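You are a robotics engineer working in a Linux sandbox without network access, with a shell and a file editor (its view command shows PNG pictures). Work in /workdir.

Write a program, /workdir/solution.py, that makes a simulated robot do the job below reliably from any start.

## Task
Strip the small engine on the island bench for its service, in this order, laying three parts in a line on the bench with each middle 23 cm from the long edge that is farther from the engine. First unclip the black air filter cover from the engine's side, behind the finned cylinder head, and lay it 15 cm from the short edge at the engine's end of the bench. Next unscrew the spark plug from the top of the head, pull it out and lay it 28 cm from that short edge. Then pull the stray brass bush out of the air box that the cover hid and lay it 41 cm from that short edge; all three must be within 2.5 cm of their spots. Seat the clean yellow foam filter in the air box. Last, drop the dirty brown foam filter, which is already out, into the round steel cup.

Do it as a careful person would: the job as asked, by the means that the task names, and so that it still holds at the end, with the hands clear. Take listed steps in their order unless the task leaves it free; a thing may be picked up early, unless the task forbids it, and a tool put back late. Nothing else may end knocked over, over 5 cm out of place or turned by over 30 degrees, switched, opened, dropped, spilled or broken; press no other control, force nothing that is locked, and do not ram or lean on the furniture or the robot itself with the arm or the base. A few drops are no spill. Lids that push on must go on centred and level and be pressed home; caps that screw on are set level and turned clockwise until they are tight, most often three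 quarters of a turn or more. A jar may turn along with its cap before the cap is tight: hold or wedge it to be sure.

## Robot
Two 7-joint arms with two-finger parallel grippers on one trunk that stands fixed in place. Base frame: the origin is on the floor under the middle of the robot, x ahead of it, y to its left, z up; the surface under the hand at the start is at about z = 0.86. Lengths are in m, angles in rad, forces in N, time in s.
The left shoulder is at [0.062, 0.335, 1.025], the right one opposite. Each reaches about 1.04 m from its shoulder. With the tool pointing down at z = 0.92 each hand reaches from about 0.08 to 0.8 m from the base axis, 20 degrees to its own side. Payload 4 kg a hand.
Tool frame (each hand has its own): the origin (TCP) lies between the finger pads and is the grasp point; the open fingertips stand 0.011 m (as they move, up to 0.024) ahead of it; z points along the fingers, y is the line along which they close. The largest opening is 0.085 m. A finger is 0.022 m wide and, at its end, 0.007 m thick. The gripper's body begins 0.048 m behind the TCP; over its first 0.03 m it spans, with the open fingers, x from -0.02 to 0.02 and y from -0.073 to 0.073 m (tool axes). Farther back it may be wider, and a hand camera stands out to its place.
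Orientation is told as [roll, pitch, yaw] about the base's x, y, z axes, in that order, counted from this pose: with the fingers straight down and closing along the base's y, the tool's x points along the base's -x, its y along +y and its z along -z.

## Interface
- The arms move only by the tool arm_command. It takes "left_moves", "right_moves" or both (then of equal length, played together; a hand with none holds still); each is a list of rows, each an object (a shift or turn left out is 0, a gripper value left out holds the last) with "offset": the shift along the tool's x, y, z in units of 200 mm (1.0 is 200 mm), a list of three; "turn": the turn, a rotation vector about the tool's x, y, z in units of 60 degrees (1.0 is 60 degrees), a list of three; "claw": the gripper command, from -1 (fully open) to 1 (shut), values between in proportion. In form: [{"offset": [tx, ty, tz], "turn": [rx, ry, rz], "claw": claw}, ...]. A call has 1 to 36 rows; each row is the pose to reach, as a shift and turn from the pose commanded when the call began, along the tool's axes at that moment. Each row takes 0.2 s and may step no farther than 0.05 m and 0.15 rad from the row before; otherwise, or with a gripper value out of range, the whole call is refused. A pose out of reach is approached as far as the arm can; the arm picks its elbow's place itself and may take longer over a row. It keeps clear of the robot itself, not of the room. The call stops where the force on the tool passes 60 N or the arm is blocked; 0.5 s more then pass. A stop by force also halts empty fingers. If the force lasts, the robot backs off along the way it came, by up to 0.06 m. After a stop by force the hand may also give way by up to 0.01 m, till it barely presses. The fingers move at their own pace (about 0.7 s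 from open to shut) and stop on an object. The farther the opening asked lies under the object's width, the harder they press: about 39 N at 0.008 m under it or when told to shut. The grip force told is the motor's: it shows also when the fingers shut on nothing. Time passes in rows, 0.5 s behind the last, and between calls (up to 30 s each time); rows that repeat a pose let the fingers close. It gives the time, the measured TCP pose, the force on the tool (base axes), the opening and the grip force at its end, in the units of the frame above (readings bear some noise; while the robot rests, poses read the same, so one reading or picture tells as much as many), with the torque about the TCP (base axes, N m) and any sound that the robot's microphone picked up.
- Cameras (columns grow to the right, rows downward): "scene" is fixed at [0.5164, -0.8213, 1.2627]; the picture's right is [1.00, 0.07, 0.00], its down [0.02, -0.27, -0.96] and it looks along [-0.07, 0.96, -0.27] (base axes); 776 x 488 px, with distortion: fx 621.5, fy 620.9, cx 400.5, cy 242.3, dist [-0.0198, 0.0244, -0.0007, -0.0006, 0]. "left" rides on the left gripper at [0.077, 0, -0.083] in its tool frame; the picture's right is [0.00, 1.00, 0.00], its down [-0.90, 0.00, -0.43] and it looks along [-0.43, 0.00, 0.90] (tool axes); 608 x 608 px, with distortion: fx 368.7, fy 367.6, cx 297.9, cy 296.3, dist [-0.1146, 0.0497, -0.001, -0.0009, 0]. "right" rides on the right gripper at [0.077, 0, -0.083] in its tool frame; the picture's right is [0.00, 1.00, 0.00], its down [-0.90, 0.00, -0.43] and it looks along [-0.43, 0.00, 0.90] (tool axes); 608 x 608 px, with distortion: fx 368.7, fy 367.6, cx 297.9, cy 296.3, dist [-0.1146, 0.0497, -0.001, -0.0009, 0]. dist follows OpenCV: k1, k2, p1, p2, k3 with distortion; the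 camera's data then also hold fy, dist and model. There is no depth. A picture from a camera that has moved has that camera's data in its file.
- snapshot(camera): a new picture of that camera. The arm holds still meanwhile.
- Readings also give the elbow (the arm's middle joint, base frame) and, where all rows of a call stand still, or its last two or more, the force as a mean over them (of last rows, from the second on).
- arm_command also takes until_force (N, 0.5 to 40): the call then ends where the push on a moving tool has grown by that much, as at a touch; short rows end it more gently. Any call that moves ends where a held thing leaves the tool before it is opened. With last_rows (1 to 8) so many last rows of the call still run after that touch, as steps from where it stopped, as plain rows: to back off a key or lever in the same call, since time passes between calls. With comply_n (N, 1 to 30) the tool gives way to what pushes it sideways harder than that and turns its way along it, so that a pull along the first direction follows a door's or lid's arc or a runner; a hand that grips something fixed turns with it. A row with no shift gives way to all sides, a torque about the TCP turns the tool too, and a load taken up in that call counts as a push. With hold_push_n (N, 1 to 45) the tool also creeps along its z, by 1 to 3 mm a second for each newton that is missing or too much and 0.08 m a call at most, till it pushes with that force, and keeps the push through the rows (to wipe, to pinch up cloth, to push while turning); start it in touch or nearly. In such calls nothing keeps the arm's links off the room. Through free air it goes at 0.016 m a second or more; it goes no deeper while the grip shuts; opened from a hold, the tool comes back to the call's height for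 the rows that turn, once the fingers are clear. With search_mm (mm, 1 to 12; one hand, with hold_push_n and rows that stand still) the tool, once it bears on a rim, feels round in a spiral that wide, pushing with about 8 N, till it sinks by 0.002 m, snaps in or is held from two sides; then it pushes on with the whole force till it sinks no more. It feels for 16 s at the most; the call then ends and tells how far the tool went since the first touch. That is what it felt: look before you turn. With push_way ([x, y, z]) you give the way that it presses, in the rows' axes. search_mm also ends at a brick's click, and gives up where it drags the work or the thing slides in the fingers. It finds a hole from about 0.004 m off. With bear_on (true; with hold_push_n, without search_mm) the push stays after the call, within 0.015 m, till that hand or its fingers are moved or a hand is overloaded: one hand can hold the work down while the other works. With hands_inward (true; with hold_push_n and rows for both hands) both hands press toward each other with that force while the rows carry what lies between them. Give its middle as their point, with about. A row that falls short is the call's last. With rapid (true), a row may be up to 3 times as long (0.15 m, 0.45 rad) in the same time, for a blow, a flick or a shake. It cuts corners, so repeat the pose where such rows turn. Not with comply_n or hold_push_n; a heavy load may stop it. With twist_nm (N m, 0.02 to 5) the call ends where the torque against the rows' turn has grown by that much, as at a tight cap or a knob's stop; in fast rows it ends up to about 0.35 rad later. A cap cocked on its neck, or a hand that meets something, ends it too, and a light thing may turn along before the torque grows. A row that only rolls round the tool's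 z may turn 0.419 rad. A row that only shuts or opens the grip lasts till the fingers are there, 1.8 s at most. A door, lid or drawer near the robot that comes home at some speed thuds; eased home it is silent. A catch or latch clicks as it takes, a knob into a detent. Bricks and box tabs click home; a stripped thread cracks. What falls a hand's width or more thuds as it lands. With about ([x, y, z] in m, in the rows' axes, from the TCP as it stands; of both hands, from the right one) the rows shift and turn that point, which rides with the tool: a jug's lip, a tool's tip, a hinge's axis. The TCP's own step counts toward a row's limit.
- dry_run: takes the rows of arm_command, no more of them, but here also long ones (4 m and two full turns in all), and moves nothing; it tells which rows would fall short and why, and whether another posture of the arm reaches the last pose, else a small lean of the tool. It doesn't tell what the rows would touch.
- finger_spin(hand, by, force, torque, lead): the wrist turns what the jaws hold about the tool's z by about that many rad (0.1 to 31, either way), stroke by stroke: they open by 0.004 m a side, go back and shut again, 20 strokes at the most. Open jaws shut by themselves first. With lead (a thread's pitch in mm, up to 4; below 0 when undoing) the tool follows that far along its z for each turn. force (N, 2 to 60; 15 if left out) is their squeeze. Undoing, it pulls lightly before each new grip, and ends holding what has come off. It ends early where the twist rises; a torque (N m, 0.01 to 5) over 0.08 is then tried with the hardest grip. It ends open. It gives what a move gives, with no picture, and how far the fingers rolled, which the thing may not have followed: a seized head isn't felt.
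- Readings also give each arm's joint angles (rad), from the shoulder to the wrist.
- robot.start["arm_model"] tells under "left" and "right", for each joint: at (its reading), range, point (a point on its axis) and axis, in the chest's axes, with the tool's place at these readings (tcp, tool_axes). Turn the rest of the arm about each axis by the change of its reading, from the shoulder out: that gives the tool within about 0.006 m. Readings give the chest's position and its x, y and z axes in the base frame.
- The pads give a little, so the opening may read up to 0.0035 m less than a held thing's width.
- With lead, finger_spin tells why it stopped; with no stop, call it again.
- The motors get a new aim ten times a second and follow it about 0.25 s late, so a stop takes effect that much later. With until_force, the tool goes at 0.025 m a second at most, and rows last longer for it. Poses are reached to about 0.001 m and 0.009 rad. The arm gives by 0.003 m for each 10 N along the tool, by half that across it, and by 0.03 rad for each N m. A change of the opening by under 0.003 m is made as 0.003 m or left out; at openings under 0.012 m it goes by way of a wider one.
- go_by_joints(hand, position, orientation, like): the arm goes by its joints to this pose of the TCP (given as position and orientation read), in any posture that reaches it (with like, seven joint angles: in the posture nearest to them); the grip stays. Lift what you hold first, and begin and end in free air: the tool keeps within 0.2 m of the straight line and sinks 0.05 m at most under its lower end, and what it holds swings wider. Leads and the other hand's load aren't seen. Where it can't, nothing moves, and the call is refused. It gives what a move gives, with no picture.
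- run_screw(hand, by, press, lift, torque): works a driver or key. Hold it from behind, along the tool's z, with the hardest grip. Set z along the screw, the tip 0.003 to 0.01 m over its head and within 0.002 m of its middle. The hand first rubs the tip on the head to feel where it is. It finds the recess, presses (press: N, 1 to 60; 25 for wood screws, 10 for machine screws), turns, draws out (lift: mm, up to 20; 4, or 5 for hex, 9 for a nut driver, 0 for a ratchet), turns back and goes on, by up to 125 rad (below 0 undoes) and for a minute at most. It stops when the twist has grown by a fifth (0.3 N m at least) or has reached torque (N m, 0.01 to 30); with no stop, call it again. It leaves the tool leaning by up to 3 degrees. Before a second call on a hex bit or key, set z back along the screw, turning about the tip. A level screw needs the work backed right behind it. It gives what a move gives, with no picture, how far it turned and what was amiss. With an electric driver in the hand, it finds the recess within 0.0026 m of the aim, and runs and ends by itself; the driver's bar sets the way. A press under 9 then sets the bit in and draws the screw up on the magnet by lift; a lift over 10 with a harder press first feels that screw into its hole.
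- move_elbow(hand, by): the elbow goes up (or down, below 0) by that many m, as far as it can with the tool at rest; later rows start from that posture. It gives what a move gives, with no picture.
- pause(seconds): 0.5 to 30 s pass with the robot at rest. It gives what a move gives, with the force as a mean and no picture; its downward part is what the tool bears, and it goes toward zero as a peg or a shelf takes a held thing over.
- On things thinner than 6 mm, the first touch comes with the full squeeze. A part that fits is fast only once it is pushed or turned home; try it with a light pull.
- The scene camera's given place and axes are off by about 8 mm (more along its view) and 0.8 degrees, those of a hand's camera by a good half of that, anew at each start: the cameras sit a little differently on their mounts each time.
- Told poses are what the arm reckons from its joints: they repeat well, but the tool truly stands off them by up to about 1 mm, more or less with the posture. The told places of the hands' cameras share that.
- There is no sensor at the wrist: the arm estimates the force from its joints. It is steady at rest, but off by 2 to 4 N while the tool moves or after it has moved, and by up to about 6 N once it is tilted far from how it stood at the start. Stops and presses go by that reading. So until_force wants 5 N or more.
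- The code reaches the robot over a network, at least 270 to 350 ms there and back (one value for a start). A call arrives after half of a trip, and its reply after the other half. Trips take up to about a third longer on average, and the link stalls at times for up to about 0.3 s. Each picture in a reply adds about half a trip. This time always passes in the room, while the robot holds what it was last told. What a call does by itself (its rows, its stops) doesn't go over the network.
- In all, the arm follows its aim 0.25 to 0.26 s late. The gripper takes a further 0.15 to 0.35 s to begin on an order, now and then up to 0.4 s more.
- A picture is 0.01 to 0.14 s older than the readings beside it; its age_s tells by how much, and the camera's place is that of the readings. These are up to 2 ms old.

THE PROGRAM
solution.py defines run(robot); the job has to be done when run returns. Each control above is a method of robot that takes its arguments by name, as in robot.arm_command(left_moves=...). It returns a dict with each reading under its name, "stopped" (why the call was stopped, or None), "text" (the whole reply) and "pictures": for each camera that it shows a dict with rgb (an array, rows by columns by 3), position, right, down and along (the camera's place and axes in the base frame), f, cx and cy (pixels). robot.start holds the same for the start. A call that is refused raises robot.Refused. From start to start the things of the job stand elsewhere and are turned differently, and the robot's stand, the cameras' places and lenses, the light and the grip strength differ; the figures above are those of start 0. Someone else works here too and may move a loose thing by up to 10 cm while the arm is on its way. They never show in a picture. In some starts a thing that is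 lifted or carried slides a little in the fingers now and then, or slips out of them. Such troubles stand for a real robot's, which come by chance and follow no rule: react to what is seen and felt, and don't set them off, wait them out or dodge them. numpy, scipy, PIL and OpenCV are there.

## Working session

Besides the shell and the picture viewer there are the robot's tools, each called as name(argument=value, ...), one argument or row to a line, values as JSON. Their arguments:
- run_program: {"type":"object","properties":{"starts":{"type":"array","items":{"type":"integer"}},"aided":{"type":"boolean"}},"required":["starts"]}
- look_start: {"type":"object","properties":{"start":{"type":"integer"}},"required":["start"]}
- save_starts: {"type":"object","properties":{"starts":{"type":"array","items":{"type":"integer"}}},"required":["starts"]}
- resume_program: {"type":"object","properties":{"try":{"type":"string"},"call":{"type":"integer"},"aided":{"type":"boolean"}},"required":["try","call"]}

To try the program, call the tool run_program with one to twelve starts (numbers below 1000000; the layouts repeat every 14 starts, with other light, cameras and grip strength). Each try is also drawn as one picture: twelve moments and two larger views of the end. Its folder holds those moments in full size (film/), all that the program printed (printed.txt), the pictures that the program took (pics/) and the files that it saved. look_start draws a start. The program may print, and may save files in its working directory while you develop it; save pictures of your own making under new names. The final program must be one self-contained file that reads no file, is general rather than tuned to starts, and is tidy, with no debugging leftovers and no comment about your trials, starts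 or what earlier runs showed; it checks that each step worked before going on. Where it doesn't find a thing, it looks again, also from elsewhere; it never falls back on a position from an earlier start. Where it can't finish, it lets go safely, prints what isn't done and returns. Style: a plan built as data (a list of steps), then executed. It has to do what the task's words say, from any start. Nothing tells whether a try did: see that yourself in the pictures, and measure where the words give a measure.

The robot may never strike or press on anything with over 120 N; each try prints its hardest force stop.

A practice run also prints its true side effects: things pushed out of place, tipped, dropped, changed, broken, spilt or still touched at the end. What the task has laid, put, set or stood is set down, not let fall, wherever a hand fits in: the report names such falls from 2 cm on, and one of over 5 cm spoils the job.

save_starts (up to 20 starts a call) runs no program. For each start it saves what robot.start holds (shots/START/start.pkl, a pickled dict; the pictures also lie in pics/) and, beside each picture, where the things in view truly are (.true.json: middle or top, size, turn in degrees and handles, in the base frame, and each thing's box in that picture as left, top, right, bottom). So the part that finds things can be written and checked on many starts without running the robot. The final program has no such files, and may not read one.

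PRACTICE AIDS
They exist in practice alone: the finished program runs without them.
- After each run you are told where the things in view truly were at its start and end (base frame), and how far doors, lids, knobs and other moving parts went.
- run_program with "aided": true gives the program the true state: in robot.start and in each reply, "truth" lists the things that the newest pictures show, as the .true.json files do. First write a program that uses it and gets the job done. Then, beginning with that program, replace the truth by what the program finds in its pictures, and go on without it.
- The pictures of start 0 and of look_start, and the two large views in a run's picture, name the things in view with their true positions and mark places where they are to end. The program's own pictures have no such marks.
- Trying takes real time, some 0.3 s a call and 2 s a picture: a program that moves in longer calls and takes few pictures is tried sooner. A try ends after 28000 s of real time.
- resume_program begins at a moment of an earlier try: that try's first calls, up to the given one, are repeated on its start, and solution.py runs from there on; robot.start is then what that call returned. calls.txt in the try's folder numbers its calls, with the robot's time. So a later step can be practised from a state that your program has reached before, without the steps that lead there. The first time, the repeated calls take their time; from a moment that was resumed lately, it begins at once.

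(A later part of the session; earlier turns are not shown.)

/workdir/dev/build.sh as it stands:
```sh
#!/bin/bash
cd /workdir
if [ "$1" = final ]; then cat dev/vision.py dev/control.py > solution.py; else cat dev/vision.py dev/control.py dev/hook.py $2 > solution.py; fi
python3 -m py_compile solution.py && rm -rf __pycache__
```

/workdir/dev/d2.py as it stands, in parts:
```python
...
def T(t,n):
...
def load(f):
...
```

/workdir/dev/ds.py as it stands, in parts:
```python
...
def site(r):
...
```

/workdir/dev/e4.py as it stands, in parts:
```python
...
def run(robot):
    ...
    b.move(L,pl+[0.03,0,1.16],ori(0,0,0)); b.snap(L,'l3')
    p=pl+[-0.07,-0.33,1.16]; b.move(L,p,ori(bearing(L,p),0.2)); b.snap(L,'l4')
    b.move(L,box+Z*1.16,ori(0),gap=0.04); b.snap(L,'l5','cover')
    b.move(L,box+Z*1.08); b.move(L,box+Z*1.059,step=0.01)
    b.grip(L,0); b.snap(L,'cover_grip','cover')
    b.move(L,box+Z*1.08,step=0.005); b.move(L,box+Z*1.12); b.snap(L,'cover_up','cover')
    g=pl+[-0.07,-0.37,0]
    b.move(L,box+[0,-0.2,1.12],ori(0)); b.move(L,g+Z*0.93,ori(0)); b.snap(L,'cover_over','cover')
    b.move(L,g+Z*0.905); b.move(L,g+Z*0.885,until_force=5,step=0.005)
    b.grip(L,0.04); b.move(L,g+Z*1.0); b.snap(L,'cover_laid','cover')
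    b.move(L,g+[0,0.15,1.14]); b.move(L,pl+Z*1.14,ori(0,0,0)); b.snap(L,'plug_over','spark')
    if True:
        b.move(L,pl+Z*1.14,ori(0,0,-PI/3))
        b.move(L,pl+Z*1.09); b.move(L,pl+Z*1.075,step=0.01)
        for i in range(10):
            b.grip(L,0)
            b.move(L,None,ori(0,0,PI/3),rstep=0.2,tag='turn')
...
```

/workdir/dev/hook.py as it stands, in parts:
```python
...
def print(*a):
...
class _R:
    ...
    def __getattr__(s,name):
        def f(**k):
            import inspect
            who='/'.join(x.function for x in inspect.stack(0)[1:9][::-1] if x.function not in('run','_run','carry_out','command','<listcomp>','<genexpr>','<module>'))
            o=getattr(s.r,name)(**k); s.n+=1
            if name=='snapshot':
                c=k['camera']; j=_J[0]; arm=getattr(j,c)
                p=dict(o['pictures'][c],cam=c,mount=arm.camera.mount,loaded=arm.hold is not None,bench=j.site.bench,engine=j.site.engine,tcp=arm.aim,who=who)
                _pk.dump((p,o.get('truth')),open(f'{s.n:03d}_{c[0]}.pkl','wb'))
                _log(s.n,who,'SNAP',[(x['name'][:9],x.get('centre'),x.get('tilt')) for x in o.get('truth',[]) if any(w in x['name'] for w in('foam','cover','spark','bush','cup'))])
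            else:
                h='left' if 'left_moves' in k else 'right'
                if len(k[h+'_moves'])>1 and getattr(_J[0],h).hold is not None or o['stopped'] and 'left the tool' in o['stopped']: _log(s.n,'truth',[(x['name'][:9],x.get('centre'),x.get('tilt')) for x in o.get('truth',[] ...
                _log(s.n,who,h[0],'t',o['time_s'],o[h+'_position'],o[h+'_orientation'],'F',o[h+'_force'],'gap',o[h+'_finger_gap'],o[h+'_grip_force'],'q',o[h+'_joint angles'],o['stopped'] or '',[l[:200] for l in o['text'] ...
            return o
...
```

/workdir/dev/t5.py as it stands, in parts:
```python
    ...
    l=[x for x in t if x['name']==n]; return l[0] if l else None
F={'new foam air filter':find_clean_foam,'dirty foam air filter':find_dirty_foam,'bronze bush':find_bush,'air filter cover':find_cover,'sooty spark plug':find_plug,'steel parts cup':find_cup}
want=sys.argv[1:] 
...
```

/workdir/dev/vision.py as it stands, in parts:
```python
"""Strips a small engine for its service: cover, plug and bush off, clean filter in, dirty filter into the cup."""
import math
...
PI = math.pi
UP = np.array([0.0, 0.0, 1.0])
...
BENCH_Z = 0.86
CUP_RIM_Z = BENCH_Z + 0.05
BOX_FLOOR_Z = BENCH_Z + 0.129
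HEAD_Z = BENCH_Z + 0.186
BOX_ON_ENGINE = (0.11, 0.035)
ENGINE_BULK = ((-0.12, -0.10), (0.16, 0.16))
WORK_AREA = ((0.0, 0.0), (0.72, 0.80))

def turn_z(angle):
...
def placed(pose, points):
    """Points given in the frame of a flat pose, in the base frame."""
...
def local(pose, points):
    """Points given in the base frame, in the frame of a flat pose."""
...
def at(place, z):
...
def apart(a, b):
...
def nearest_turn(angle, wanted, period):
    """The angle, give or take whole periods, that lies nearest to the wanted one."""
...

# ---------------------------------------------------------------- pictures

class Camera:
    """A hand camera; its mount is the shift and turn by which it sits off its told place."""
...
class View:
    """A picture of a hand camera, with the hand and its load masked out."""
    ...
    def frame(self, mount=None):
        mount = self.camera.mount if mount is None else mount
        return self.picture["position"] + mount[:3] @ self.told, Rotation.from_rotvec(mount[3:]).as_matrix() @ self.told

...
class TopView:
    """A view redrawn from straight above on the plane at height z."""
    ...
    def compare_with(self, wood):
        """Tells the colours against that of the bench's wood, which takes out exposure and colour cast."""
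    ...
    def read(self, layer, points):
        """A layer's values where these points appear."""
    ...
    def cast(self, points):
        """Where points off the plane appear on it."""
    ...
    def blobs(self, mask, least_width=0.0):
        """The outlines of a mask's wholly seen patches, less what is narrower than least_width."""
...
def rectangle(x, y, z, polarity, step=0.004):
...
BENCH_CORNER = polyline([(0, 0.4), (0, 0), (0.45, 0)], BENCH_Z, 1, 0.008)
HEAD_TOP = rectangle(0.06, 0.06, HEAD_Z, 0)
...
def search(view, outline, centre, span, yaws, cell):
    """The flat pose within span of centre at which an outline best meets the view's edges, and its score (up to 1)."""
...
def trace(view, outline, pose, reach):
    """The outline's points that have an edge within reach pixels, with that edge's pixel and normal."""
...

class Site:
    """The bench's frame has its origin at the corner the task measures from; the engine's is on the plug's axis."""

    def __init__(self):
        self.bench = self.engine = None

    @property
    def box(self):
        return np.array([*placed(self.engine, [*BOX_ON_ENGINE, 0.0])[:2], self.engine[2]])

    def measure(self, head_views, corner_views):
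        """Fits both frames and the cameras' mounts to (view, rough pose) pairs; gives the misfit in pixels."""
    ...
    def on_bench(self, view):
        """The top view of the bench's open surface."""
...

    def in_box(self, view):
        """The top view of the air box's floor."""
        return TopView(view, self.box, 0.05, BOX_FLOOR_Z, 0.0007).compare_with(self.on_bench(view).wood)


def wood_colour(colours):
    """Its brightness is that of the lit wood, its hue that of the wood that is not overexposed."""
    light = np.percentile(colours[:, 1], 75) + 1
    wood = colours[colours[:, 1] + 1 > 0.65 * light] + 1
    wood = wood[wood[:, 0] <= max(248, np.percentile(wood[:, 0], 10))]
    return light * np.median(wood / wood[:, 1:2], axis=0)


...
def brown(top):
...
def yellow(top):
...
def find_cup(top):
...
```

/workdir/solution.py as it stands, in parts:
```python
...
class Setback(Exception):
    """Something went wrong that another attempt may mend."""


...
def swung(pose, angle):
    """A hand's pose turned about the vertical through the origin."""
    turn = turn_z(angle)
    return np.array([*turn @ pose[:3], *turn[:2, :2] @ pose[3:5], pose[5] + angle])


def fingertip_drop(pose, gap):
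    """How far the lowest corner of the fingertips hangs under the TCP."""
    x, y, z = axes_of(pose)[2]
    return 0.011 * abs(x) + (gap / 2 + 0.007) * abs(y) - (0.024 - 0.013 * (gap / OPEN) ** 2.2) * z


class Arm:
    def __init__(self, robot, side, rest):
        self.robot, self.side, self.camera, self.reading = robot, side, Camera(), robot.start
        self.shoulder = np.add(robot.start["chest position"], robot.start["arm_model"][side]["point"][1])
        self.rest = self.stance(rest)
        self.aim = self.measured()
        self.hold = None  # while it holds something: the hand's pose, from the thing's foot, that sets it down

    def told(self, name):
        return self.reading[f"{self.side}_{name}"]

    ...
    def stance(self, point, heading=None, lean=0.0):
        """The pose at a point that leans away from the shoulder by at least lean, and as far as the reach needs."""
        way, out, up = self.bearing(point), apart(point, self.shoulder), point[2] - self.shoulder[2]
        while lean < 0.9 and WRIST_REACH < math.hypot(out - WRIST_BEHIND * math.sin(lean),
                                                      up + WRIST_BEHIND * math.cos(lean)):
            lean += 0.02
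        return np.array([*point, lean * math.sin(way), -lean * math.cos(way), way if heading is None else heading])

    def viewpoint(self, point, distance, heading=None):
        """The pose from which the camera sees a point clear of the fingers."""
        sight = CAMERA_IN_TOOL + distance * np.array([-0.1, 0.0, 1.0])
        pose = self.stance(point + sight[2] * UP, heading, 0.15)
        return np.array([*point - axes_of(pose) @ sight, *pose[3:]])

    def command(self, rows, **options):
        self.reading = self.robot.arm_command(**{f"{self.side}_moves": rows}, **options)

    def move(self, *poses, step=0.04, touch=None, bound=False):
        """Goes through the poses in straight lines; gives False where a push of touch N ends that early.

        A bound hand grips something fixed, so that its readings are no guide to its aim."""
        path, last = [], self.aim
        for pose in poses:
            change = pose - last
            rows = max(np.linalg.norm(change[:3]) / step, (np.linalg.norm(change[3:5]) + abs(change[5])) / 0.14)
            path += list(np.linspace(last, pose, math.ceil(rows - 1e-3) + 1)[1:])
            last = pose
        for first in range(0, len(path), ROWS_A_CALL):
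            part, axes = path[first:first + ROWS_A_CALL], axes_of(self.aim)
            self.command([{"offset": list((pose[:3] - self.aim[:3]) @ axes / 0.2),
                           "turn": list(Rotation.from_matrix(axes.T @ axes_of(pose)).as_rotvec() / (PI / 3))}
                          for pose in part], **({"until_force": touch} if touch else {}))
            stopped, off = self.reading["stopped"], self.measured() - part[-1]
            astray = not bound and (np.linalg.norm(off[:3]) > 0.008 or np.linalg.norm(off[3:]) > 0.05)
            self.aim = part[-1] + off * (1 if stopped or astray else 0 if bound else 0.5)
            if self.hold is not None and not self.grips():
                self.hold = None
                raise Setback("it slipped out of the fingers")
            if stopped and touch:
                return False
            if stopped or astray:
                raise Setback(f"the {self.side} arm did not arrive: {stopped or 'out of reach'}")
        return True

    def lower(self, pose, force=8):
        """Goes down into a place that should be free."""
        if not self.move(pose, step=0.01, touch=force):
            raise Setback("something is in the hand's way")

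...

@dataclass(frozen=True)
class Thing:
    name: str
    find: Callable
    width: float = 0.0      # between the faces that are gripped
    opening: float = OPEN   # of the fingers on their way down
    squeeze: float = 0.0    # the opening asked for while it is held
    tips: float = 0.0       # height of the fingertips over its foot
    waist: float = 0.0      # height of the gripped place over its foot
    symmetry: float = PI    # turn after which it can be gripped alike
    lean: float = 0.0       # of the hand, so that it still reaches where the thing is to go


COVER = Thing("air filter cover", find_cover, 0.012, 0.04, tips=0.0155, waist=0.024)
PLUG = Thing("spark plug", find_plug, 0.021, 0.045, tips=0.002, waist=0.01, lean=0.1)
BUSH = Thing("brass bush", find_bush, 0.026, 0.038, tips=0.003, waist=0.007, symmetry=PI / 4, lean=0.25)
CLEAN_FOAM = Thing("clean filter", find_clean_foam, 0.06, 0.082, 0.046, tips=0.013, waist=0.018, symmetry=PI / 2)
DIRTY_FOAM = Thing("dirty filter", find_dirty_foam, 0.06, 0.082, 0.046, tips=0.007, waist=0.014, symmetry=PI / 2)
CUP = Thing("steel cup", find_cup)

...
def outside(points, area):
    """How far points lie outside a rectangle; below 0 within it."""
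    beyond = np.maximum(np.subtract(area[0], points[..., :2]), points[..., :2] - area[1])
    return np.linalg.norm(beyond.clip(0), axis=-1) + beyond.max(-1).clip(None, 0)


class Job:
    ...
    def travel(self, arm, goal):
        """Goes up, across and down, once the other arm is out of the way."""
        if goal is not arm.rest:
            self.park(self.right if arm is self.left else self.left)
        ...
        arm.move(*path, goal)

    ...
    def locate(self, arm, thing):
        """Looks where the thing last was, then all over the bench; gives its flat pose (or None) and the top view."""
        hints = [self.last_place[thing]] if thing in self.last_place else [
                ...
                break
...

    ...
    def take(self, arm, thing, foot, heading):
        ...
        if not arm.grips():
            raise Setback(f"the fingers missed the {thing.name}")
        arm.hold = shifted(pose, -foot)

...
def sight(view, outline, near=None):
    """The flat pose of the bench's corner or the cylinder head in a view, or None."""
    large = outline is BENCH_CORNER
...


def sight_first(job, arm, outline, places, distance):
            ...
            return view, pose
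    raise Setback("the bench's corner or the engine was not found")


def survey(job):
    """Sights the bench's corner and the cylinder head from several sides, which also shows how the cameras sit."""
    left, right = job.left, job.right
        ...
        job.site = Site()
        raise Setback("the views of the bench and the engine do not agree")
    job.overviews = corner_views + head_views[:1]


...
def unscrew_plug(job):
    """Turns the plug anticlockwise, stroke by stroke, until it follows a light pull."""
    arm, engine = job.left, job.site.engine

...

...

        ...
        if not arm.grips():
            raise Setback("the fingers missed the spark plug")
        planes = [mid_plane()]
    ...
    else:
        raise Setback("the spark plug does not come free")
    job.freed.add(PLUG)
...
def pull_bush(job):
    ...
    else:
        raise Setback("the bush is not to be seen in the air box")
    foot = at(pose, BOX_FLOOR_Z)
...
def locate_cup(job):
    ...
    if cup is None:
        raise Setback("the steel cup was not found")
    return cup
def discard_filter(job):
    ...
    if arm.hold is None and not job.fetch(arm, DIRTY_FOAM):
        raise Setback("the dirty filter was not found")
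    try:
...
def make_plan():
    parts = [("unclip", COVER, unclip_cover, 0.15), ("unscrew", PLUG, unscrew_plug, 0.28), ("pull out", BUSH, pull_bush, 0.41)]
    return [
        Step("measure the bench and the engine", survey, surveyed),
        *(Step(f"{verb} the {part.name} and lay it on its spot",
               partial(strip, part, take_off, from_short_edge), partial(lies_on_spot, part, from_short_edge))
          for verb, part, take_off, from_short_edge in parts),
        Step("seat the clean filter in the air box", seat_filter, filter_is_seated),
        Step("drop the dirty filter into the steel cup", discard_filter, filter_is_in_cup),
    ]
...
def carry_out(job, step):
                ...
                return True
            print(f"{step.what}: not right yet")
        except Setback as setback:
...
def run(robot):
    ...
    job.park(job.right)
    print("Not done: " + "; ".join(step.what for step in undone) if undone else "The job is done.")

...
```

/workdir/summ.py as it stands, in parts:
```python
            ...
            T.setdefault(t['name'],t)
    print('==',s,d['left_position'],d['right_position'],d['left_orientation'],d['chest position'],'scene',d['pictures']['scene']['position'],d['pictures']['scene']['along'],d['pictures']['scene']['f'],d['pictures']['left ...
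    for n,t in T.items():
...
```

View /workdir/z.png

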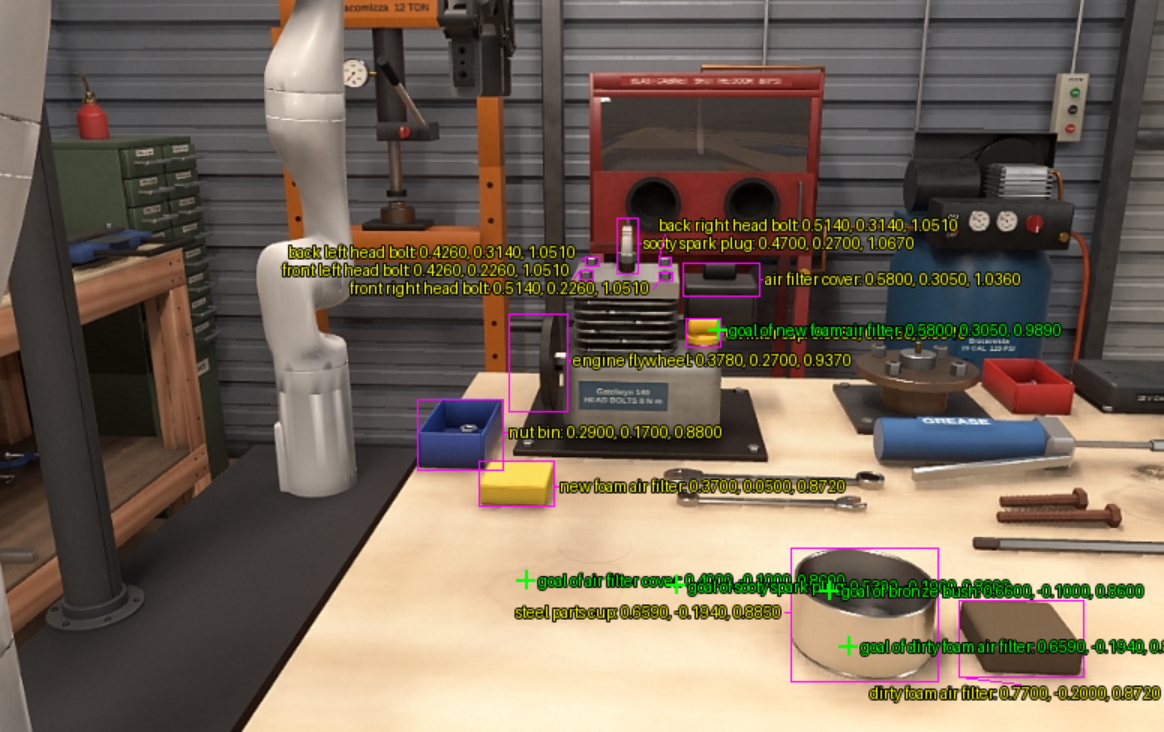

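```bash
cd /workdir; python3 - <<'E'
s=open('dev/vision.py').read()
s=s.replace('''BOX_FLOOR_Z = BENCH_Z + 0.129
''','''BOX_FLOOR_Z = BENCH_Z + 0.129
BOX_RIM_Z = BENCH_Z + 0.165
''')
s=s.replace('''class Site:
''','''@dataclass(frozen=True)
class Ledge:
    """A level place on the engine on which a thing can lie."""
    middle: tuple
    half_width: float
    z: float


ON_HEAD = Ledge((0.0, 0.0), 0.06, HEAD_Z)
ON_BOX = Ledge(BOX_ON_ENGINE, 0.04, BOX_RIM_Z)
IN_BOX = Ledge(BOX_ON_ENGINE, 0.03, BOX_FLOOR_Z)


class Site:
''')
old=s[s.index("    def in_box(self, view):"):s.index("def wood_colour(")]
s=s.replace(old,'''    def find(self, finder, view, ledges=()):
        """A thing's flat pose (or None) on one of the ledges or on the bench, and the top view of that level."""
        bench = self.on_bench(view)
        for ledge in ledges:
            middle = placed(self.engine, [*ledge.middle, 0.0])
            top = TopView(view, middle, ledge.half_width + 0.04, ledge.z, 0.0008).compare_with(bench.wood)
            pose = finder(top)
            if pose is not None and np.abs(pose - middle)[:2].max() < ledge.half_width:
                return pose, top
        return finder(bench), bench


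''')
s=s.replace("WORK_AREA = ((0.0, 0.0), (0.72, 0.80))","WORK_AREA = ((0.0, 0.0), (0.72, 0.78))")
open('dev/vision.py','w').write(s)
E
cat > dev/control.py <<'E'


# ---------------------------------------------------------------- the arms
# A hand's pose is (x, y, z, lean about x, lean about y, heading); the heading is the side that its camera is on.

OPEN = 0.085
FINGERS_DOWN = np.diag([1.0, -1.0, -1.0])
CAMERA_IN_TOOL = np.array([0.077, 0.0, -0.083])
WRIST_BEHIND, WRIST_REACH = 0.31, 0.70
ROWS_A_CALL = 20


class Setback(Exception):
    """Something went wrong that another attempt may mend."""


def axes_of(pose):
    return Rotation.from_rotvec([pose[3], pose[4], 0.0]).as_matrix() @ turn_z(pose[5]) @ FINGERS_DOWN


def lean_of(pose):
    return math.hypot(pose[3], pose[4])


def shifted(pose, by):
    return pose + [*by, 0.0, 0.0, 0.0]


def lifted(pose, by):
    return shifted(pose, by * UP)


def swung(pose, angle):
    """A hand's pose turned about the vertical through the origin."""
    turn = turn_z(angle)
    return np.array([*turn @ pose[:3], *turn[:2, :2] @ pose[3:5], pose[5] + angle])


def fingertip_drop(pose, gap):
    """How far the lowest corner of the fingertips hangs under the TCP."""
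    x, y, z = axes_of(pose)[2]
    return 0.011 * abs(x) + (gap / 2 + 0.007) * abs(y) - (0.024 - 0.013 * (gap / OPEN) ** 2.2) * z


class Arm:
    def __init__(self, robot, side, rest, last_place):
        self.robot, self.side, self.last_place = robot, side, last_place
        self.camera, self.reading = Camera(), robot.start
        self.shoulder = np.add(robot.start["chest position"], robot.start["arm_model"][side]["point"][1])
        self.rest = self.stance(rest)
        self.aim = self.measured()
        self.load = None  # the thing that it holds
        self.hold = None  # the hand's pose, from that thing's foot, that sets it down

    def told(self, name):
        return self.reading[f"{self.side}_{name}"]

    def bearing(self, place):
        return math.atan2(place[1] - self.shoulder[1], place[0] - self.shoulder[0])

    def measured(self):
        axes = Rotation.from_euler("xyz", self.told("orientation")).as_matrix() @ turn_z(PI) @ FINGERS_DOWN
        hinge = np.cross(-UP, axes[:, 2])
        lean = hinge / max(np.linalg.norm(hinge), 1e-9) * math.acos(np.clip(-axes[2, 2], -1, 1))
        ahead = Rotation.from_rotvec(-lean).apply(axes[:, 0])
        roll = self.told("joint angles")[6] * (1 if self.side == "right" else -1)
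        heading = nearest_turn(math.atan2(ahead[1], ahead[0]), self.bearing(self.told("position")) + roll, 2 * PI)
        return np.array([*self.told("position"), *lean[:2], heading])

    def stance(self, point, heading=None, lean=0.0):
        """The pose at a point that leans away from the shoulder by at least lean, and as far as the reach needs."""
        way, out, up = self.bearing(point), apart(point, self.shoulder), point[2] - self.shoulder[2]
        while lean < 0.9 and WRIST_REACH < math.hypot(out - WRIST_BEHIND * math.sin(lean),
                                                      up + WRIST_BEHIND * math.cos(lean)):
            lean += 0.02
        return np.array([*point, lean * math.sin(way), -lean * math.cos(way), way if heading is None else heading])

    def viewpoint(self, point, distance, heading=None):
        """The pose from which the camera sees a point clear of the fingers."""
        sight = CAMERA_IN_TOOL + distance * np.array([-0.1, 0.0, 1.0])
        pose = self.stance(point + sight[2] * UP, heading, 0.15)
        return np.array([*point - axes_of(pose) @ sight, *pose[3:]])

    def command(self, rows, **options):
        try:
            self.reading = self.robot.arm_command(**{f"{self.side}_moves": rows}, **options)
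        except self.robot.Refused as refusal:
            raise Setback(f"a move was refused: {refusal}") from refusal

    def move(self, *poses, step=0.04, touch=None, bound=False):
        """Goes through the poses in straight lines; gives False where a push of touch N ends that early.

        A bound hand bears on something, so that its readings are no guide to its aim."""
        path, last = [], self.aim
        for pose in poses:
            change = pose - last
            rows = max(np.linalg.norm(change[:3]) / step, (lean_of(change) + abs(change[5])) / 0.14)
            path += list(np.linspace(last, pose, math.ceil(rows - 1e-3) + 1)[1:])
            last = pose
        for first in range(0, len(path), ROWS_A_CALL):
            part, axes = path[first:first + ROWS_A_CALL], axes_of(self.aim)
            self.command([{"offset": list((pose[:3] - self.aim[:3]) @ axes / 0.2),
                           "turn": list(Rotation.from_matrix(axes.T @ axes_of(pose)).as_rotvec() / (PI / 3))}
                          for pose in part], **({"until_force": touch} if touch else {}))
            stopped, off = self.reading["stopped"], self.measured() - part[-1]
            astray = not bound and (np.linalg.norm(off[:3]) > 0.008 or np.linalg.norm(off[3:]) > 0.05)
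            self.aim = part[-1] + off * (1 if stopped or astray else 0 if bound else 0.5)
            self.check_load()
            if stopped and touch:
                return False
            if stopped or astray:
                raise Setback(f"the {self.side} arm did not arrive: {stopped or 'out of reach'}")
        return True

    def check_load(self):
        if self.load is not None:
            self.last_place[self.load] = self.aim
            if not self.grips():
                lost, self.load = self.load, None
                raise Setback(f"the {lost.name} slipped out of the fingers")

    def lower(self, pose):
        """Goes down into a place that should be free."""
        if not self.move(pose, step=0.01, touch=8):
            raise Setback("something is in the hand's way")

    def touch_down(self, pose):
        """Feels down for a support that is expected at pose."""
        self.move(lifted(pose, 0.018))
        for _ in range(3):
            before = self.aim[2]
            self.move(lifted(pose, -0.015), step=0.005, touch=5)
            if self.aim[2] < pose[2] + 0.004 or before - self.aim[2] < 0.002:
                break

    def rise(self, by, step=0.04):
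        self.move(lifted(self.aim, by), step=step)

    def grip(self, gap):
        self.command([{"claw": 1 - 2 * gap / OPEN}])

    def grips(self):
        return self.told("grip_force") > 1.0 and self.told("finger_gap") > 0.005

    def release(self, *gaps):
        self.load = None
        for gap in gaps:
            self.grip(gap)

    def look(self):
        if self.load is None and self.told("finger_gap") < OPEN - 0.005:
            self.grip(OPEN)
        return View(self.robot.snapshot(camera=self.side)["pictures"][self.side], self.camera, self.load is not None)


# ---------------------------------------------------------------- finding, taking and laying things

@dataclass(frozen=True)
class Thing:
    name: str
    finder: Callable
    ledges: tuple = ()      # on which it may come to lie if it falls
    width: float = 0.0      # between the faces that are gripped
    opening: float = OPEN   # of the fingers on their way down
    squeeze: float = 0.0    # the opening asked for while it is held
    tips: float = 0.0       # height of the fingertips over its foot
    waist: float = 0.0      # height of the gripped place over its foot
    symmetry: float = PI    # turn after which it can be gripped alike


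FOAM_GRIP = dict(width=0.06, opening=0.082, squeeze=0.046, symmetry=PI / 2)
COVER = Thing("air filter cover", find_cover, (ON_HEAD,), width=0.012, opening=0.04, tips=0.0155, waist=0.024)
PLUG = Thing("spark plug", find_plug, (ON_HEAD,), width=0.021, opening=0.045, tips=0.002, waist=0.01)
BUSH = Thing("brass bush", find_bush, (ON_HEAD,), width=0.026, opening=0.038, tips=0.003, waist=0.007, symmetry=PI / 6)
CLEAN_FOAM = Thing("clean filter", find_clean_foam, (ON_HEAD, ON_BOX), tips=0.013, waist=0.018, **FOAM_GRIP)
DIRTY_FOAM = Thing("dirty filter", find_dirty_foam, tips=0.007, waist=0.014, **FOAM_GRIP)
CUP = Thing("steel cup", find_cup)

CARRY_Z, OVER_ENGINE_Z = BENCH_Z + 0.105, HEAD_Z + 0.085
ENGINE_ZONE = ((-0.20, -0.17), (0.24, 0.24))
HAND_PLAN = np.array([(-0.04, -0.075, 0), (-0.04, 0.075, 0), (0.04, -0.075, 0), (0.04, 0.075, 0), (0.12, 0, 0)])
SEARCH_GRID = [(u, v, 0) for u in (0.13, 0.32, 0.51) for v in (0.12, 0.28, 0.44, 0.62)]
UNMOVED = 0.015


def outside(points, area):
    """How far points lie outside a rectangle; below 0 within it."""
    beyond = np.maximum(np.subtract(area[0], points[..., :2]), points[..., :2] - area[1])
    return np.linalg.norm(beyond.clip(0), axis=-1) + beyond.max(-1).clip(None, 0)


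def grasp_pose(arm, thing, foot, heading, lean=0.0):
    pose = arm.stance(foot + 0.07 * UP, heading, lean)
    height = thing.tips + max(fingertip_drop(pose, gap) for gap in (thing.opening, thing.squeeze or thing.width))
    along = axes_of(pose)[:, 2]
    return np.array([*foot + thing.waist * UP + along * (height - thing.waist) / along[2], *pose[3:]])


def take(arm, thing, foot, heading, lean=0.0):
    """Grips the thing that stands at foot, from somewhere over it."""
    pose = grasp_pose(arm, thing, foot, heading, lean)
    arm.grip(thing.opening)
    arm.move(lifted(pose, 0.04))
    arm.lower(pose)
    arm.grip(thing.squeeze)
    if not arm.grips():
        raise Setback(f"the fingers missed the {thing.name}")
    arm.load, arm.hold = thing, shifted(pose, -foot)


class Job:
    def __init__(self, robot):
        self.site = Site()
        self.overviews = []
        self.last_place = {}  # where each loose thing was last seen or held
        self.home = {}        # where on the bench each thing that has been handled can be put down
        self.left = Arm(robot, "left", np.array([0.35, 0.45, 1.22]), self.last_place)
        self.right = Arm(robot, "right", np.array([0.30, -0.46, 1.20]), self.last_place)

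    def other(self, arm):
        return self.right if arm is self.left else self.left

    def safe_height(self, poses):
        if self.site.engine is None:
            return OVER_ENGINE_Z
        clearance = outside(local(self.site.engine, poses[..., :3]), ENGINE_ZONE).clip(0)
        return np.maximum(CARRY_Z, OVER_ENGINE_Z - 2.5 * clearance)

    def made_safe(self, pose):
        return lifted(pose, max(0.0, self.safe_height(pose) - pose[2]))

    def travel(self, arm, goal):
        """Goes up, across and down, once the other arm is out of the way."""
        if goal is not arm.rest:
            self.park(self.other(arm))
        path = np.linspace(arm.aim, goal, math.ceil(apart(arm.aim, goal) / 0.03) + 2)
        arm.move(*map(self.made_safe, path), goal)

    def park(self, arm):
        if np.linalg.norm(arm.aim[:3] - arm.rest[:3]) > 0.02:
            self.travel(arm, arm.rest)

    def look_at(self, arm, point, distance, heading=None):
        self.travel(arm, self.made_safe(arm.viewpoint(point, distance, heading)))
        return arm.look()

    def find(self, thing, view):
        pose, top = self.site.find(thing.finder, view, thing.ledges)
        if pose is not None:
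            self.last_place[thing] = pose
        return pose, top

    def locate(self, arm, thing):
        """Looks where the thing last was, then all over the bench; gives its flat pose (or None) and the top view."""
        for view in self.overviews:
            if thing not in self.last_place:
                self.find(thing, view)
        hints = [self.last_place[thing]] if thing in self.last_place else []
        grid = [place for place in placed(self.site.bench, SEARCH_GRID)
                if apart(place, arm.shoulder) < 0.9 and apart(place, self.other(arm).rest) > 0.22]
        for place in hints + sorted(grid, key=partial(apart, (hints or [arm.aim])[0])):
            pose, top = self.find(thing, self.look_at(arm, at(place, BENCH_Z), 0.29))
            if pose is not None:
                break
        return pose, top

    def clearest_heading(self, arm, thing, pose, top, wanted):
        """Of the headings that fit the thing, the best at keeping the hand off other things and the engine."""
        clutter = top.seen & ((top.light < 0.4) | (np.abs(top.yellowness) > 0.07))
        fingers = [(x, side * (thing.opening / 2 + y), top.z)
                   for x in (-0.012, 0, 0.012) for y in (0.002, 0.008, 0.016) for side in (-1, 1)]

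        def cost(heading):
            frame = (pose[0], pose[1], heading)
            intrusion = -outside(local(self.site.engine, placed(frame, HAND_PLAN)), ENGINE_BULK).min()
            crowding = 6 * top.read(clutter, placed(frame, fingers)).mean() + 40 * max(0.0, intrusion)
            return crowding * (top.z == BENCH_Z) + 0.4 * abs(heading - wanted) + \
                9 * (abs(heading - arm.bearing(pose)) > 2.6)

        return min((nearest_turn(pose[2] + turn, arm.bearing(pose), 2 * PI)
                    for turn in np.arange(0, 2 * PI - 0.01, thing.symmetry)), key=cost)

    def fetch(self, arm, thing, heading=None):
        """Picks up a loose thing, after a last look from close over it; gives False if it is nowhere."""
        pose, top = self.locate(arm, thing)
        for _ in range(3):
            if pose is None:
                return False
            heading = self.clearest_heading(arm, thing, pose, top, arm.bearing(pose) if heading is None else heading)
            self.travel(arm, lifted(grasp_pose(arm, thing, at(pose, top.z), heading), 0.08))
            expected, level = pose, top.z
            pose, top = self.find(thing, arm.look())
            if pose is None:
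                pose, top = self.locate(arm, thing)
            if pose is not None and top.z == level and apart(pose, expected) < UNMOVED:
                self.home.setdefault(thing, pose)
                take(arm, thing, at(pose, top.z), nearest_turn(pose[2], heading, thing.symmetry))
                return True
        raise Setback(f"the {thing.name} is not where it was")

    def set_down(self, arm, place):
        """Sets the load down on the bench, with the hand leaning away from the shoulder."""
        hold, foot, opening = arm.hold, at(place, BENCH_Z), arm.load.opening
        if lean_of(hold) > 0.05:
            hold = swung(hold, arm.bearing(foot) - math.atan2(hold[3], -hold[4]))
        pose = arm.stance(foot + 0.07 * UP, hold[5], lean_of(hold))
        pose[:3] = foot + Rotation.from_rotvec([*pose[3:5] - hold[3:5], 0.0]).apply(hold[:3])
        self.travel(arm, lifted(pose, 0.05))
        arm.touch_down(pose)
        gap = arm.told("finger_gap")
        arm.release(gap + 0.006, max(opening, min(gap + 0.014, OPEN)))
        arm.rise(0.06)


# ---------------------------------------------------------------- the steps

FROM_LONG_EDGE = 0.23
SPOT_TOLERANCE = 0.018
PLUG_GRIP_Z = HEAD_Z + 0.029
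PLUG_LAID_FLAT = np.array([0.001, 0.0, 0.023, 0.0, -1.13, 0.0])
STROKE = 2 * PI / 3
BOX_RIM = rectangle(0.039, 0.037, BOX_RIM_Z, 0)[:, :3]


def sight(view, outline, near=None):
    """The flat pose of the bench's corner or the cylinder head in a view, or None."""
    cell, fine, span = (0.004, 0.015, 0.3) if outline is BENCH_CORNER else (0.002, 0.04, 0.2)
    if near is None:
        pose, score = search(view, outline, view.middle(outline[0, 2]), span, np.arange(-0.4, 0.41, fine), cell)
    else:
        pose, score = search(view, outline, near, 0.035, near[2] + fine * np.arange(-4, 5), cell)
    normals = trace(view, outline, pose, 8)[2]
    both_ways = len(normals) > 20 and np.linalg.svd(normals, compute_uv=False)[1] > 2.5
    return pose if score > 0.33 and both_ways else None


def sight_first(job, arm, outline, places, distance):
    for place in places:
        view = job.look_at(arm, at(place, outline[0, 2]), distance, 0.0)
        pose = sight(view, outline)
        if pose is not None:
            return view, pose
    raise Setback("the bench's corner or the engine was not found")


def survey(job):
    """Sights the bench's corner and the cylinder head from several sides, which also shows how the cameras sit."""
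    left, right = job.left, job.right
    first = right.look()
    view, corner = sight_first(job, right, BENCH_CORNER, [(0.42, -0.2), (0.42, 0.0), (0.42, -0.4), (0.6, -0.2)], 0.45)
    corner_views = [view, first, job.look_at(right, placed(corner, [0.1, 0.1, BENCH_Z]), 0.28, corner[2] + 1.7),
                    job.look_at(left, placed(corner, [0.1, 0.18, BENCH_Z]), 0.42)]
    beside = placed(corner, [(0.25, 0.6, 0), (0.25, 0.45, 0), (0.25, 0.72, 0), (0.45, 0.6, 0)])
    view, head = sight_first(job, left, HEAD_TOP, beside, 0.3)
    head_views = [view]
    for spin in (-PI / 2, PI / 2):
        job.travel(left, left.stance(at(head, HEAD_Z + 0.115), head[2] + spin))
        head_views.append(left.look())
    head_views.append(job.look_at(left, placed(head, [0.05, 0.01, HEAD_Z]), 0.23, head[2]))
    heads = [(view, pose) for view in head_views if (pose := sight(view, HEAD_TOP, head)) is not None]
    corners = [(view, pose) for view in corner_views if (pose := sight(view, BENCH_CORNER, corner)) is not None]
    if len(heads) < 3 or len(corners) < 3 or job.site.measure(heads, corners) > 0.6:
        job.site = Site()
        raise Setback("the views of the bench and the engine do not agree")
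    job.overviews = corner_views + head_views[:1]


def surveyed(job):
    return job.site.engine is not None


def find_in_box(job, finder):
    """A thing's flat pose (or None) on the air box's floor and the top view, from up to three sides."""
    box = job.site.box
    for distance, spin in ((0.22, 0.0), (0.27, 0.9), (0.24, -0.9)):
        pose, top = job.site.find(finder, job.look_at(job.left, at(box, BOX_FLOOR_Z), distance, box[2] + spin), [IN_BOX])
        if top.z == BOX_FLOOR_Z:
            return pose, top
    return None, top


def unclip_cover(job):
    arm, box = job.left, job.site.box
    foot = at(box, BOX_RIM_Z - 0.005)
    job.travel(arm, lifted(grasp_pose(arm, COVER, foot, box[2]), 0.07))
    take(arm, COVER, foot, box[2])
    arm.rise(0.022, step=0.005)


def unscrew_plug(job):
    """Turns the plug anticlockwise, stroke by stroke, until it follows a light pull."""
    arm, engine = job.left, job.site.engine

    def stroke_start():
        return arm.stance(at(engine, PLUG_GRIP_Z), engine[2] - STROKE / 2)

    def mid_plane():
        pose = arm.measured()
        across = axes_of(pose)[:2, 1]
        return [*across, across @ pose[:2]]

    job.travel(arm, lifted(stroke_start(), 0.06))
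    arm.grip(0.04)
    arm.lower(stroke_start())
    for _ in range(24):
        arm.grip(0.0)
        if not arm.grips():
            raise Setback("the fingers missed the spark plug")
        planes = [mid_plane()]
        arm.move(arm.aim + [0, 0, 0, 0, 0, STROKE], bound=True)
        planes.append(mid_plane())
        height = arm.measured()[2]
        arm.move(lifted(arm.aim, 0.004), bound=True)
        if arm.measured()[2] - height > 0.0025:
            arm.load, arm.hold = PLUG, PLUG_LAID_FLAT
            arm.rise(0.02, step=0.005)
            return
        arm.move(lifted(arm.aim, -0.004), bound=True)
        arm.grip(0.036)
        # The gripped plug draws the hand onto its mid-plane, so two grips tell its axis better than the camera.
        axis = np.linalg.solve(np.array(planes)[:, :2], np.array(planes)[:, 2])
        if apart(axis, engine) < 0.006:
            engine[:2] = axis
        arm.move(stroke_start())
    raise Setback("the spark plug does not come free")


def centre_bush(job, pose):
    """Draws the bush away from the box's walls with the shut fingertips on its top."""
    arm, box = job.left, job.site.box
    offset = local(box, at(pose, 0.0)).clip([-0.02, -0.014, 0.0], [0.02, 0.014, 0.0])
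    start = arm.stance(placed(box, offset + (BOX_FLOOR_Z + 0.036) * UP), box[2])
    job.travel(arm, lifted(start, 0.07))
    arm.grip(0.0)
    arm.lower(lifted(start, 0.018))
    arm.touch_down(start)
    arm.move(shifted(arm.aim, at(box - pose, -0.001)), step=0.003, bound=True)
    arm.rise(0.07)


def pull_bush(job):
    arm, box = job.left, job.site.box
    for _ in range(3):
        pose, _ = find_in_box(job, find_bush)
        if pose is None:
            raise Setback("the bush is not to be seen in the air box")
        x, y, _ = local(box, at(pose, 0.0))
        if abs(x) < 0.012 and abs(y) < 0.005:
            foot = placed(box, [x, np.clip(y, -0.002, 0.002), BOX_FLOOR_Z])
            arm.move(lifted(grasp_pose(arm, BUSH, foot, box[2], lean=0.25), 0.09))
            take(arm, BUSH, foot, box[2], lean=0.25)
            arm.rise(0.05, step=0.02)
            return
        centre_bush(job, pose)
    raise Setback("the bush lies too near to the air box's wall")


def spot(job, from_short_edge):
    return placed(job.site.bench, [from_short_edge, FROM_LONG_EDGE, BENCH_Z])


def strip(part, take_off, from_short_edge, job):
    """Takes a part off the engine, or up from where it has come to lie, and lays it on its spot."""
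    job.home[part] = spot(job, from_short_edge)
    if job.left.load is None and not (part in job.last_place and job.fetch(job.left, part)):
        take_off(job)
    job.set_down(job.left, job.home[part])


def lies_on_spot(part, from_short_edge, job):
    pose, _ = job.locate(job.left, part)
    return pose is not None and apart(pose, spot(job, from_short_edge)) < SPOT_TOLERANCE


def seat_filter(job):
    """Lets the filter into the box as far as the fingers fit, then presses it home with their tips."""
    arm, box = job.left, job.site.box
    if arm.load is None and not (CLEAN_FOAM in job.home and filter_is_seated(job)):
        if not job.fetch(arm, CLEAN_FOAM, box[2]):
            raise Setback("the clean filter was not found")
    if arm.load is not None:
        pose = shifted(swung(arm.hold, box[2] - arm.hold[5]), at(box, BOX_FLOOR_Z + 0.02))
        job.travel(arm, lifted(pose, 0.035))
        arm.move(pose, step=0.005, touch=5)
        arm.release(0.058, 0.072)
        arm.rise(0.045)
    pose = arm.stance(at(box, BOX_FLOOR_Z + 0.046), box[2])
    arm.move(lifted(pose, 0.05))
    arm.grip(0.03)
    arm.touch_down(pose)
    arm.rise(0.06)


def filter_is_seated(job):
    pose, top = find_in_box(job, find_clean_foam)
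    return pose is not None and not top.read(yellow(top), placed(job.site.box, BOX_RIM)).any()


def locate_cup(job):
    """The cup's flat pose, once two looks in a row agree, and the top view."""
    for _ in range(4):
        expected = job.last_place.get(CUP)
        cup, top = job.locate(job.right, CUP)
        if cup is None:
            break
        if expected is not None and apart(cup, expected) < UNMOVED:
            return cup, top
    raise Setback("the steel cup was not found")


def discard_filter(job):
    arm = job.right
    if arm.load is None:
        if filter_is_in_cup(job):
            return
        if not job.fetch(arm, DIRTY_FOAM):
            raise Setback("the dirty filter was not found")
    cup, _ = locate_cup(job)
    pose = arm.stance(at(cup, CUP_RIM_Z + 0.02), lean=min(0.3, lean_of(arm.hold)))
    job.travel(arm, lifted(pose, 0.035))
    arm.move(pose, step=0.01, touch=5)
    arm.release(0.072)
    arm.rise(0.06)


def filter_is_in_cup(job):
    cup, top = locate_cup(job)
    middle = top.cast(at(cup, CUP_RIM_Z - 0.02)[None])[0]
    return any(cv2.contourArea(np.float32(blob)) > 0.0012 and apart(blob.mean(0), middle) < 0.03
               for blob in top.blobs(brown(top), 0.018))


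# ---------------------------------------------------------------- the plan

ATTEMPTS = 5


@dataclass(frozen=True)
class Step:
    what: str
    do: Callable
    check: Callable


def make_plan():
    parts = [("unclip", COVER, unclip_cover, 0.15),
             ("unscrew", PLUG, unscrew_plug, 0.28),
             ("pull out", BUSH, pull_bush, 0.41)]
    return [
        Step("measure the bench and the engine", survey, surveyed),
        *(Step(f"{verb} the {part.name} and lay it on its spot",
               partial(strip, part, take_off, from_short_edge), partial(lies_on_spot, part, from_short_edge))
          for verb, part, take_off, from_short_edge in parts),
        Step("seat the clean filter in the air box", seat_filter, filter_is_seated),
        Step("drop the dirty filter into the steel cup", discard_filter, filter_is_in_cup),
    ]


def tried(what, action, *arguments):
    """The action's result; False, and a printed word, where it meets a setback."""
    try:
        return action(*arguments)
    except Setback as setback:
        print(f"{what}: {setback}")
        return False


def back_off(job):
    """Takes the empty hands up and away from whatever they are near."""
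    for arm in (job.left, job.right):
        if arm.load is None:
            if arm.grips():
                arm.grip(min(OPEN, arm.told("finger_gap") + 0.012))
            arm.move(job.made_safe(arm.aim))


def attempt(job, step):
    back_off(job)
    step.do(job)
    if not step.check(job):
        raise Setback("not right yet")
    return True


def carry_out(job, step):
    return any(tried(step.what, attempt, job, step) for _ in range(ATTEMPTS))


def withdraw(job):
    """Sets down what a hand still holds and parks both arms."""
    for arm in (job.left, job.right):
        if arm.load is not None:
            job.set_down(arm, job.home[arm.load])
    back_off(job)
    job.park(job.left)
    job.park(job.right)
    return True


def run(robot):
    job, plan = Job(robot), make_plan()
    undone = list(plan)
    while undone and carry_out(job, undone[0]):
        undone.pop(0)
    if not undone:
        # Someone may have moved a thing meanwhile, so every result is checked once more.
        undone = [step for step in plan if not (tried(step.what, step.check, job) or carry_out(job, step))]
    any(tried("clear the hands", withdraw, job) for _ in range(ATTEMPTS))
    print("Not done: " + "; ".join(step.what for step in undone) if undone else "The job is done.")
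E
sed -i 's/loaded=arm.hold is not None/loaded=arm.load is not None/; s/getattr(_J\[0\],h).hold is not None/getattr(_J[0],h).load is not None/; s/not in(.run.,._run.,.carry_out.,/not in("run","_run","_run_code","tried","attempt","carry_out",/; s/inspect.stack(0)\[1:9\]/inspect.stack(0)[1:12]/' dev/hook.py
cat > /tmp/cupt.py <<'E'
import sys; sys.path.insert(0,'dev')
from d2 import *
R=[]
for f in sorted(glob.glob('runs/00[789]_*/*_r.pkl')):
    s,v,t=load(f)
    if s.bench is None or v.picture['loaded']: continue
    c,d=T(t,'parts cup'),T(t,'dirty')
    if not c: continue
    top=s.on_bench(v); cup=find_cup(top)
    if cup is None: continue
    inside=d is not None and apart(c['centre'],d['centre'])<0.03
    middle = top.cast(at(cup, CUP_RIM_Z - 0.02)[None])[0]
    b=[(round(cv2.contourArea(np.float32(blob))*1e4,1),round(apart(blob.mean(0), middle)*1000)) for blob in top.blobs(brown(top), 0.018) if apart(blob.mean(0), middle)<0.06]
    R.append((inside,b,f[5:-4]))
print([x[1] for x in R if x[0]]); print(sum(not x[0] for x in R),[x[1:] for x in R if not x[0] and x[1]])
E
python3 /tmp/cupt.py
```

```text
[[(42.3, 4)], [(42.3, 4)], [(36.8, 5)], [(37.4, 5)], [(41.0, 3)], [(40.2, 3)], [(40.3, 1)], [(40.8, 1)], [(37.5, 3)], [(37.0, 3)], [(38.8, 1)], [(39.6, 2)], [(43.6, 1)], [(43.5, 2)], [(38.8, 5)], [(39.2, 4)], [(39.3, 1)], [(39.6, 1)], [(35.1, 5)], [(36.2, 4)], [(68.3, 21)], [(43.3, 5)], [(42.3, 5)], [(43.8, 3)], [(42.2, 6)], [(43.3, 3)], [(43.3, 5)], [(43.2, 2)], [(43.4, 5)], [(43.5, 3)], [(43.3, 5)], [(69.3, 18)], [(45.2, 1)], [(44.6, 1)], [(65.7, 14)], [(44.8, 1)], [(63.4, 14)], [(44.5, 1)], [(63.9, 14)], [(44.8, 1)], [(72.5, 26)], [(44.5, 1)], [(62.1, 23)], [(38.5, 4)], [(37.9, 3)], [(78.7, 21)], [(39.1, 3)], [(78.5, 22)], [(38.0, 4)], [(78.5, 19)], [(36.3, 5)], [(76.5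, 20)], [(39.4, 3)], [(57.3, 20)], [(43.3, 4)], [(43.2, 5)], [(72.1, 22)], [(41.7, 5)], [(70.6, 24)], [(43.0, 5)], [], [(43.9, 4)], [], [(42.3, 5)], [(51.5, 16)], [(39.6, 9)], [(41.4, 10)], [(55.9, 19)], [(58.6, 16)], [(41.9, 8)], [], [(40.7, 7)], [], [(39.5, 10)], [(63.3, 13)], [(39.9, 2)], [(39.0, 1)], [(87.1, 18)], [(39.2, 2)], [(88.5, 17)], [(39.4, 2)], [(89.2, 18)], [(39.9, 2)], [(88.3, 18)], [(39.2, 2)]]
27 []
```

```bash
cd /workdir; cat > dev/drops.py <<'E'


# ---- dev: simulated drops
import random as _rd, sys as _sys
_travel=Job.travel; _D={}; _rng=_rd.Random()
def _drop_travel(self,arm,goal):
    thing=arm.load
    if not _rng.seeded: _rng.seed(str(arm.robot.start['right_position'])+str(arm.robot.start['pictures']['left']['rgb'][:3,:30].tolist())+_SALT); _rng.seeded=True
    if thing is not None and thing not in _D and (_sys._getframe(1).f_code.co_name!='look_at' or _rng.random()<0.6):
        _D[thing]=1; key={'air':'filter cover','spark':'spark','brass':'bush','clean':'new foam','dirty':'dirty'}[thing.name.split()[0]]
        pr,lo,hi=_P[key]
        if _rng.random()<pr:
            self.park(self.other(arm))
            path = list(map(self.made_safe,np.linspace(arm.aim, goal, math.ceil(apart(arm.aim, goal) / 0.03) + 2)))
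            P=[arm.aim]
            for p in list(path)+[goal]:
                n=max(np.linalg.norm((p-P[-1])[:3])/0.04,(np.linalg.norm((p-P[-1])[3:5])+abs((p-P[-1])[5]))/0.14)
                P+=list(np.linspace(P[-1],p,math.ceil(n-1e-3)+1)[1:])
            k=int(_rng.uniform(lo,hi)*len(P)); part=(P+[P[-1]]*3)[1:k+4]; ax=axes_of(arm.aim); g=arm.told('finger_gap')
            rows=[{"offset": list((p[:3]-arm.aim[:3])@ax/0.2),"turn": list(Rotation.from_matrix(ax.T@axes_of(p)).as_rotvec()/(PI/3))} for p in part]
            rows[k]['claw']=1-2*min(OPEN,max(g+0.012,thing.width+0.014))/OPEN
            arm.command(rows[-36:]); arm.aim=arm.measured()
            arm.grip(thing.squeeze); o2=arm.robot.r.snapshot(camera='scene'); o=arm.robot.r.snapshot(camera=arm.side); arm.robot.n+=2
            tt=[(np.round(np.subtract(x['centre'],at(self.site.engine,0)),3).tolist(),x.get('tilt')) for x in o2.get('truth',[])+o.get('truth',[]) if key in x['name']][:1]
            print('DROP',key,f'{k}/{len(P)}','to',tt)
            arm.check_load()
    _travel(self,arm,goal)
_rng.seeded=False
Job.travel=_drop_travel
def _run(robot):
    job, plan = Job(robot), make_plan()
    for step in plan:
        if not carry_out(job,step): print('FAILED',step.what); tried('w',withdraw,job)
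    withdraw(job)
E
cat > /tmp/x.py <<'E'
_P={'filter cover':(1,0,1),'spark':(0.5,0.3,1),'bush':(1,0,0.12),'new foam':(1,0.45,1),'dirty':(1,0,1)}; _SALT='b'
ATTEMPTS=3
E
cat dev/drops.py /tmp/x.py > /tmp/extra.py; dev/build.sh dev /tmp/extra.py; python3 -m pyflakes solution.py 2>/dev/null | head
```

```text
(no output)
```

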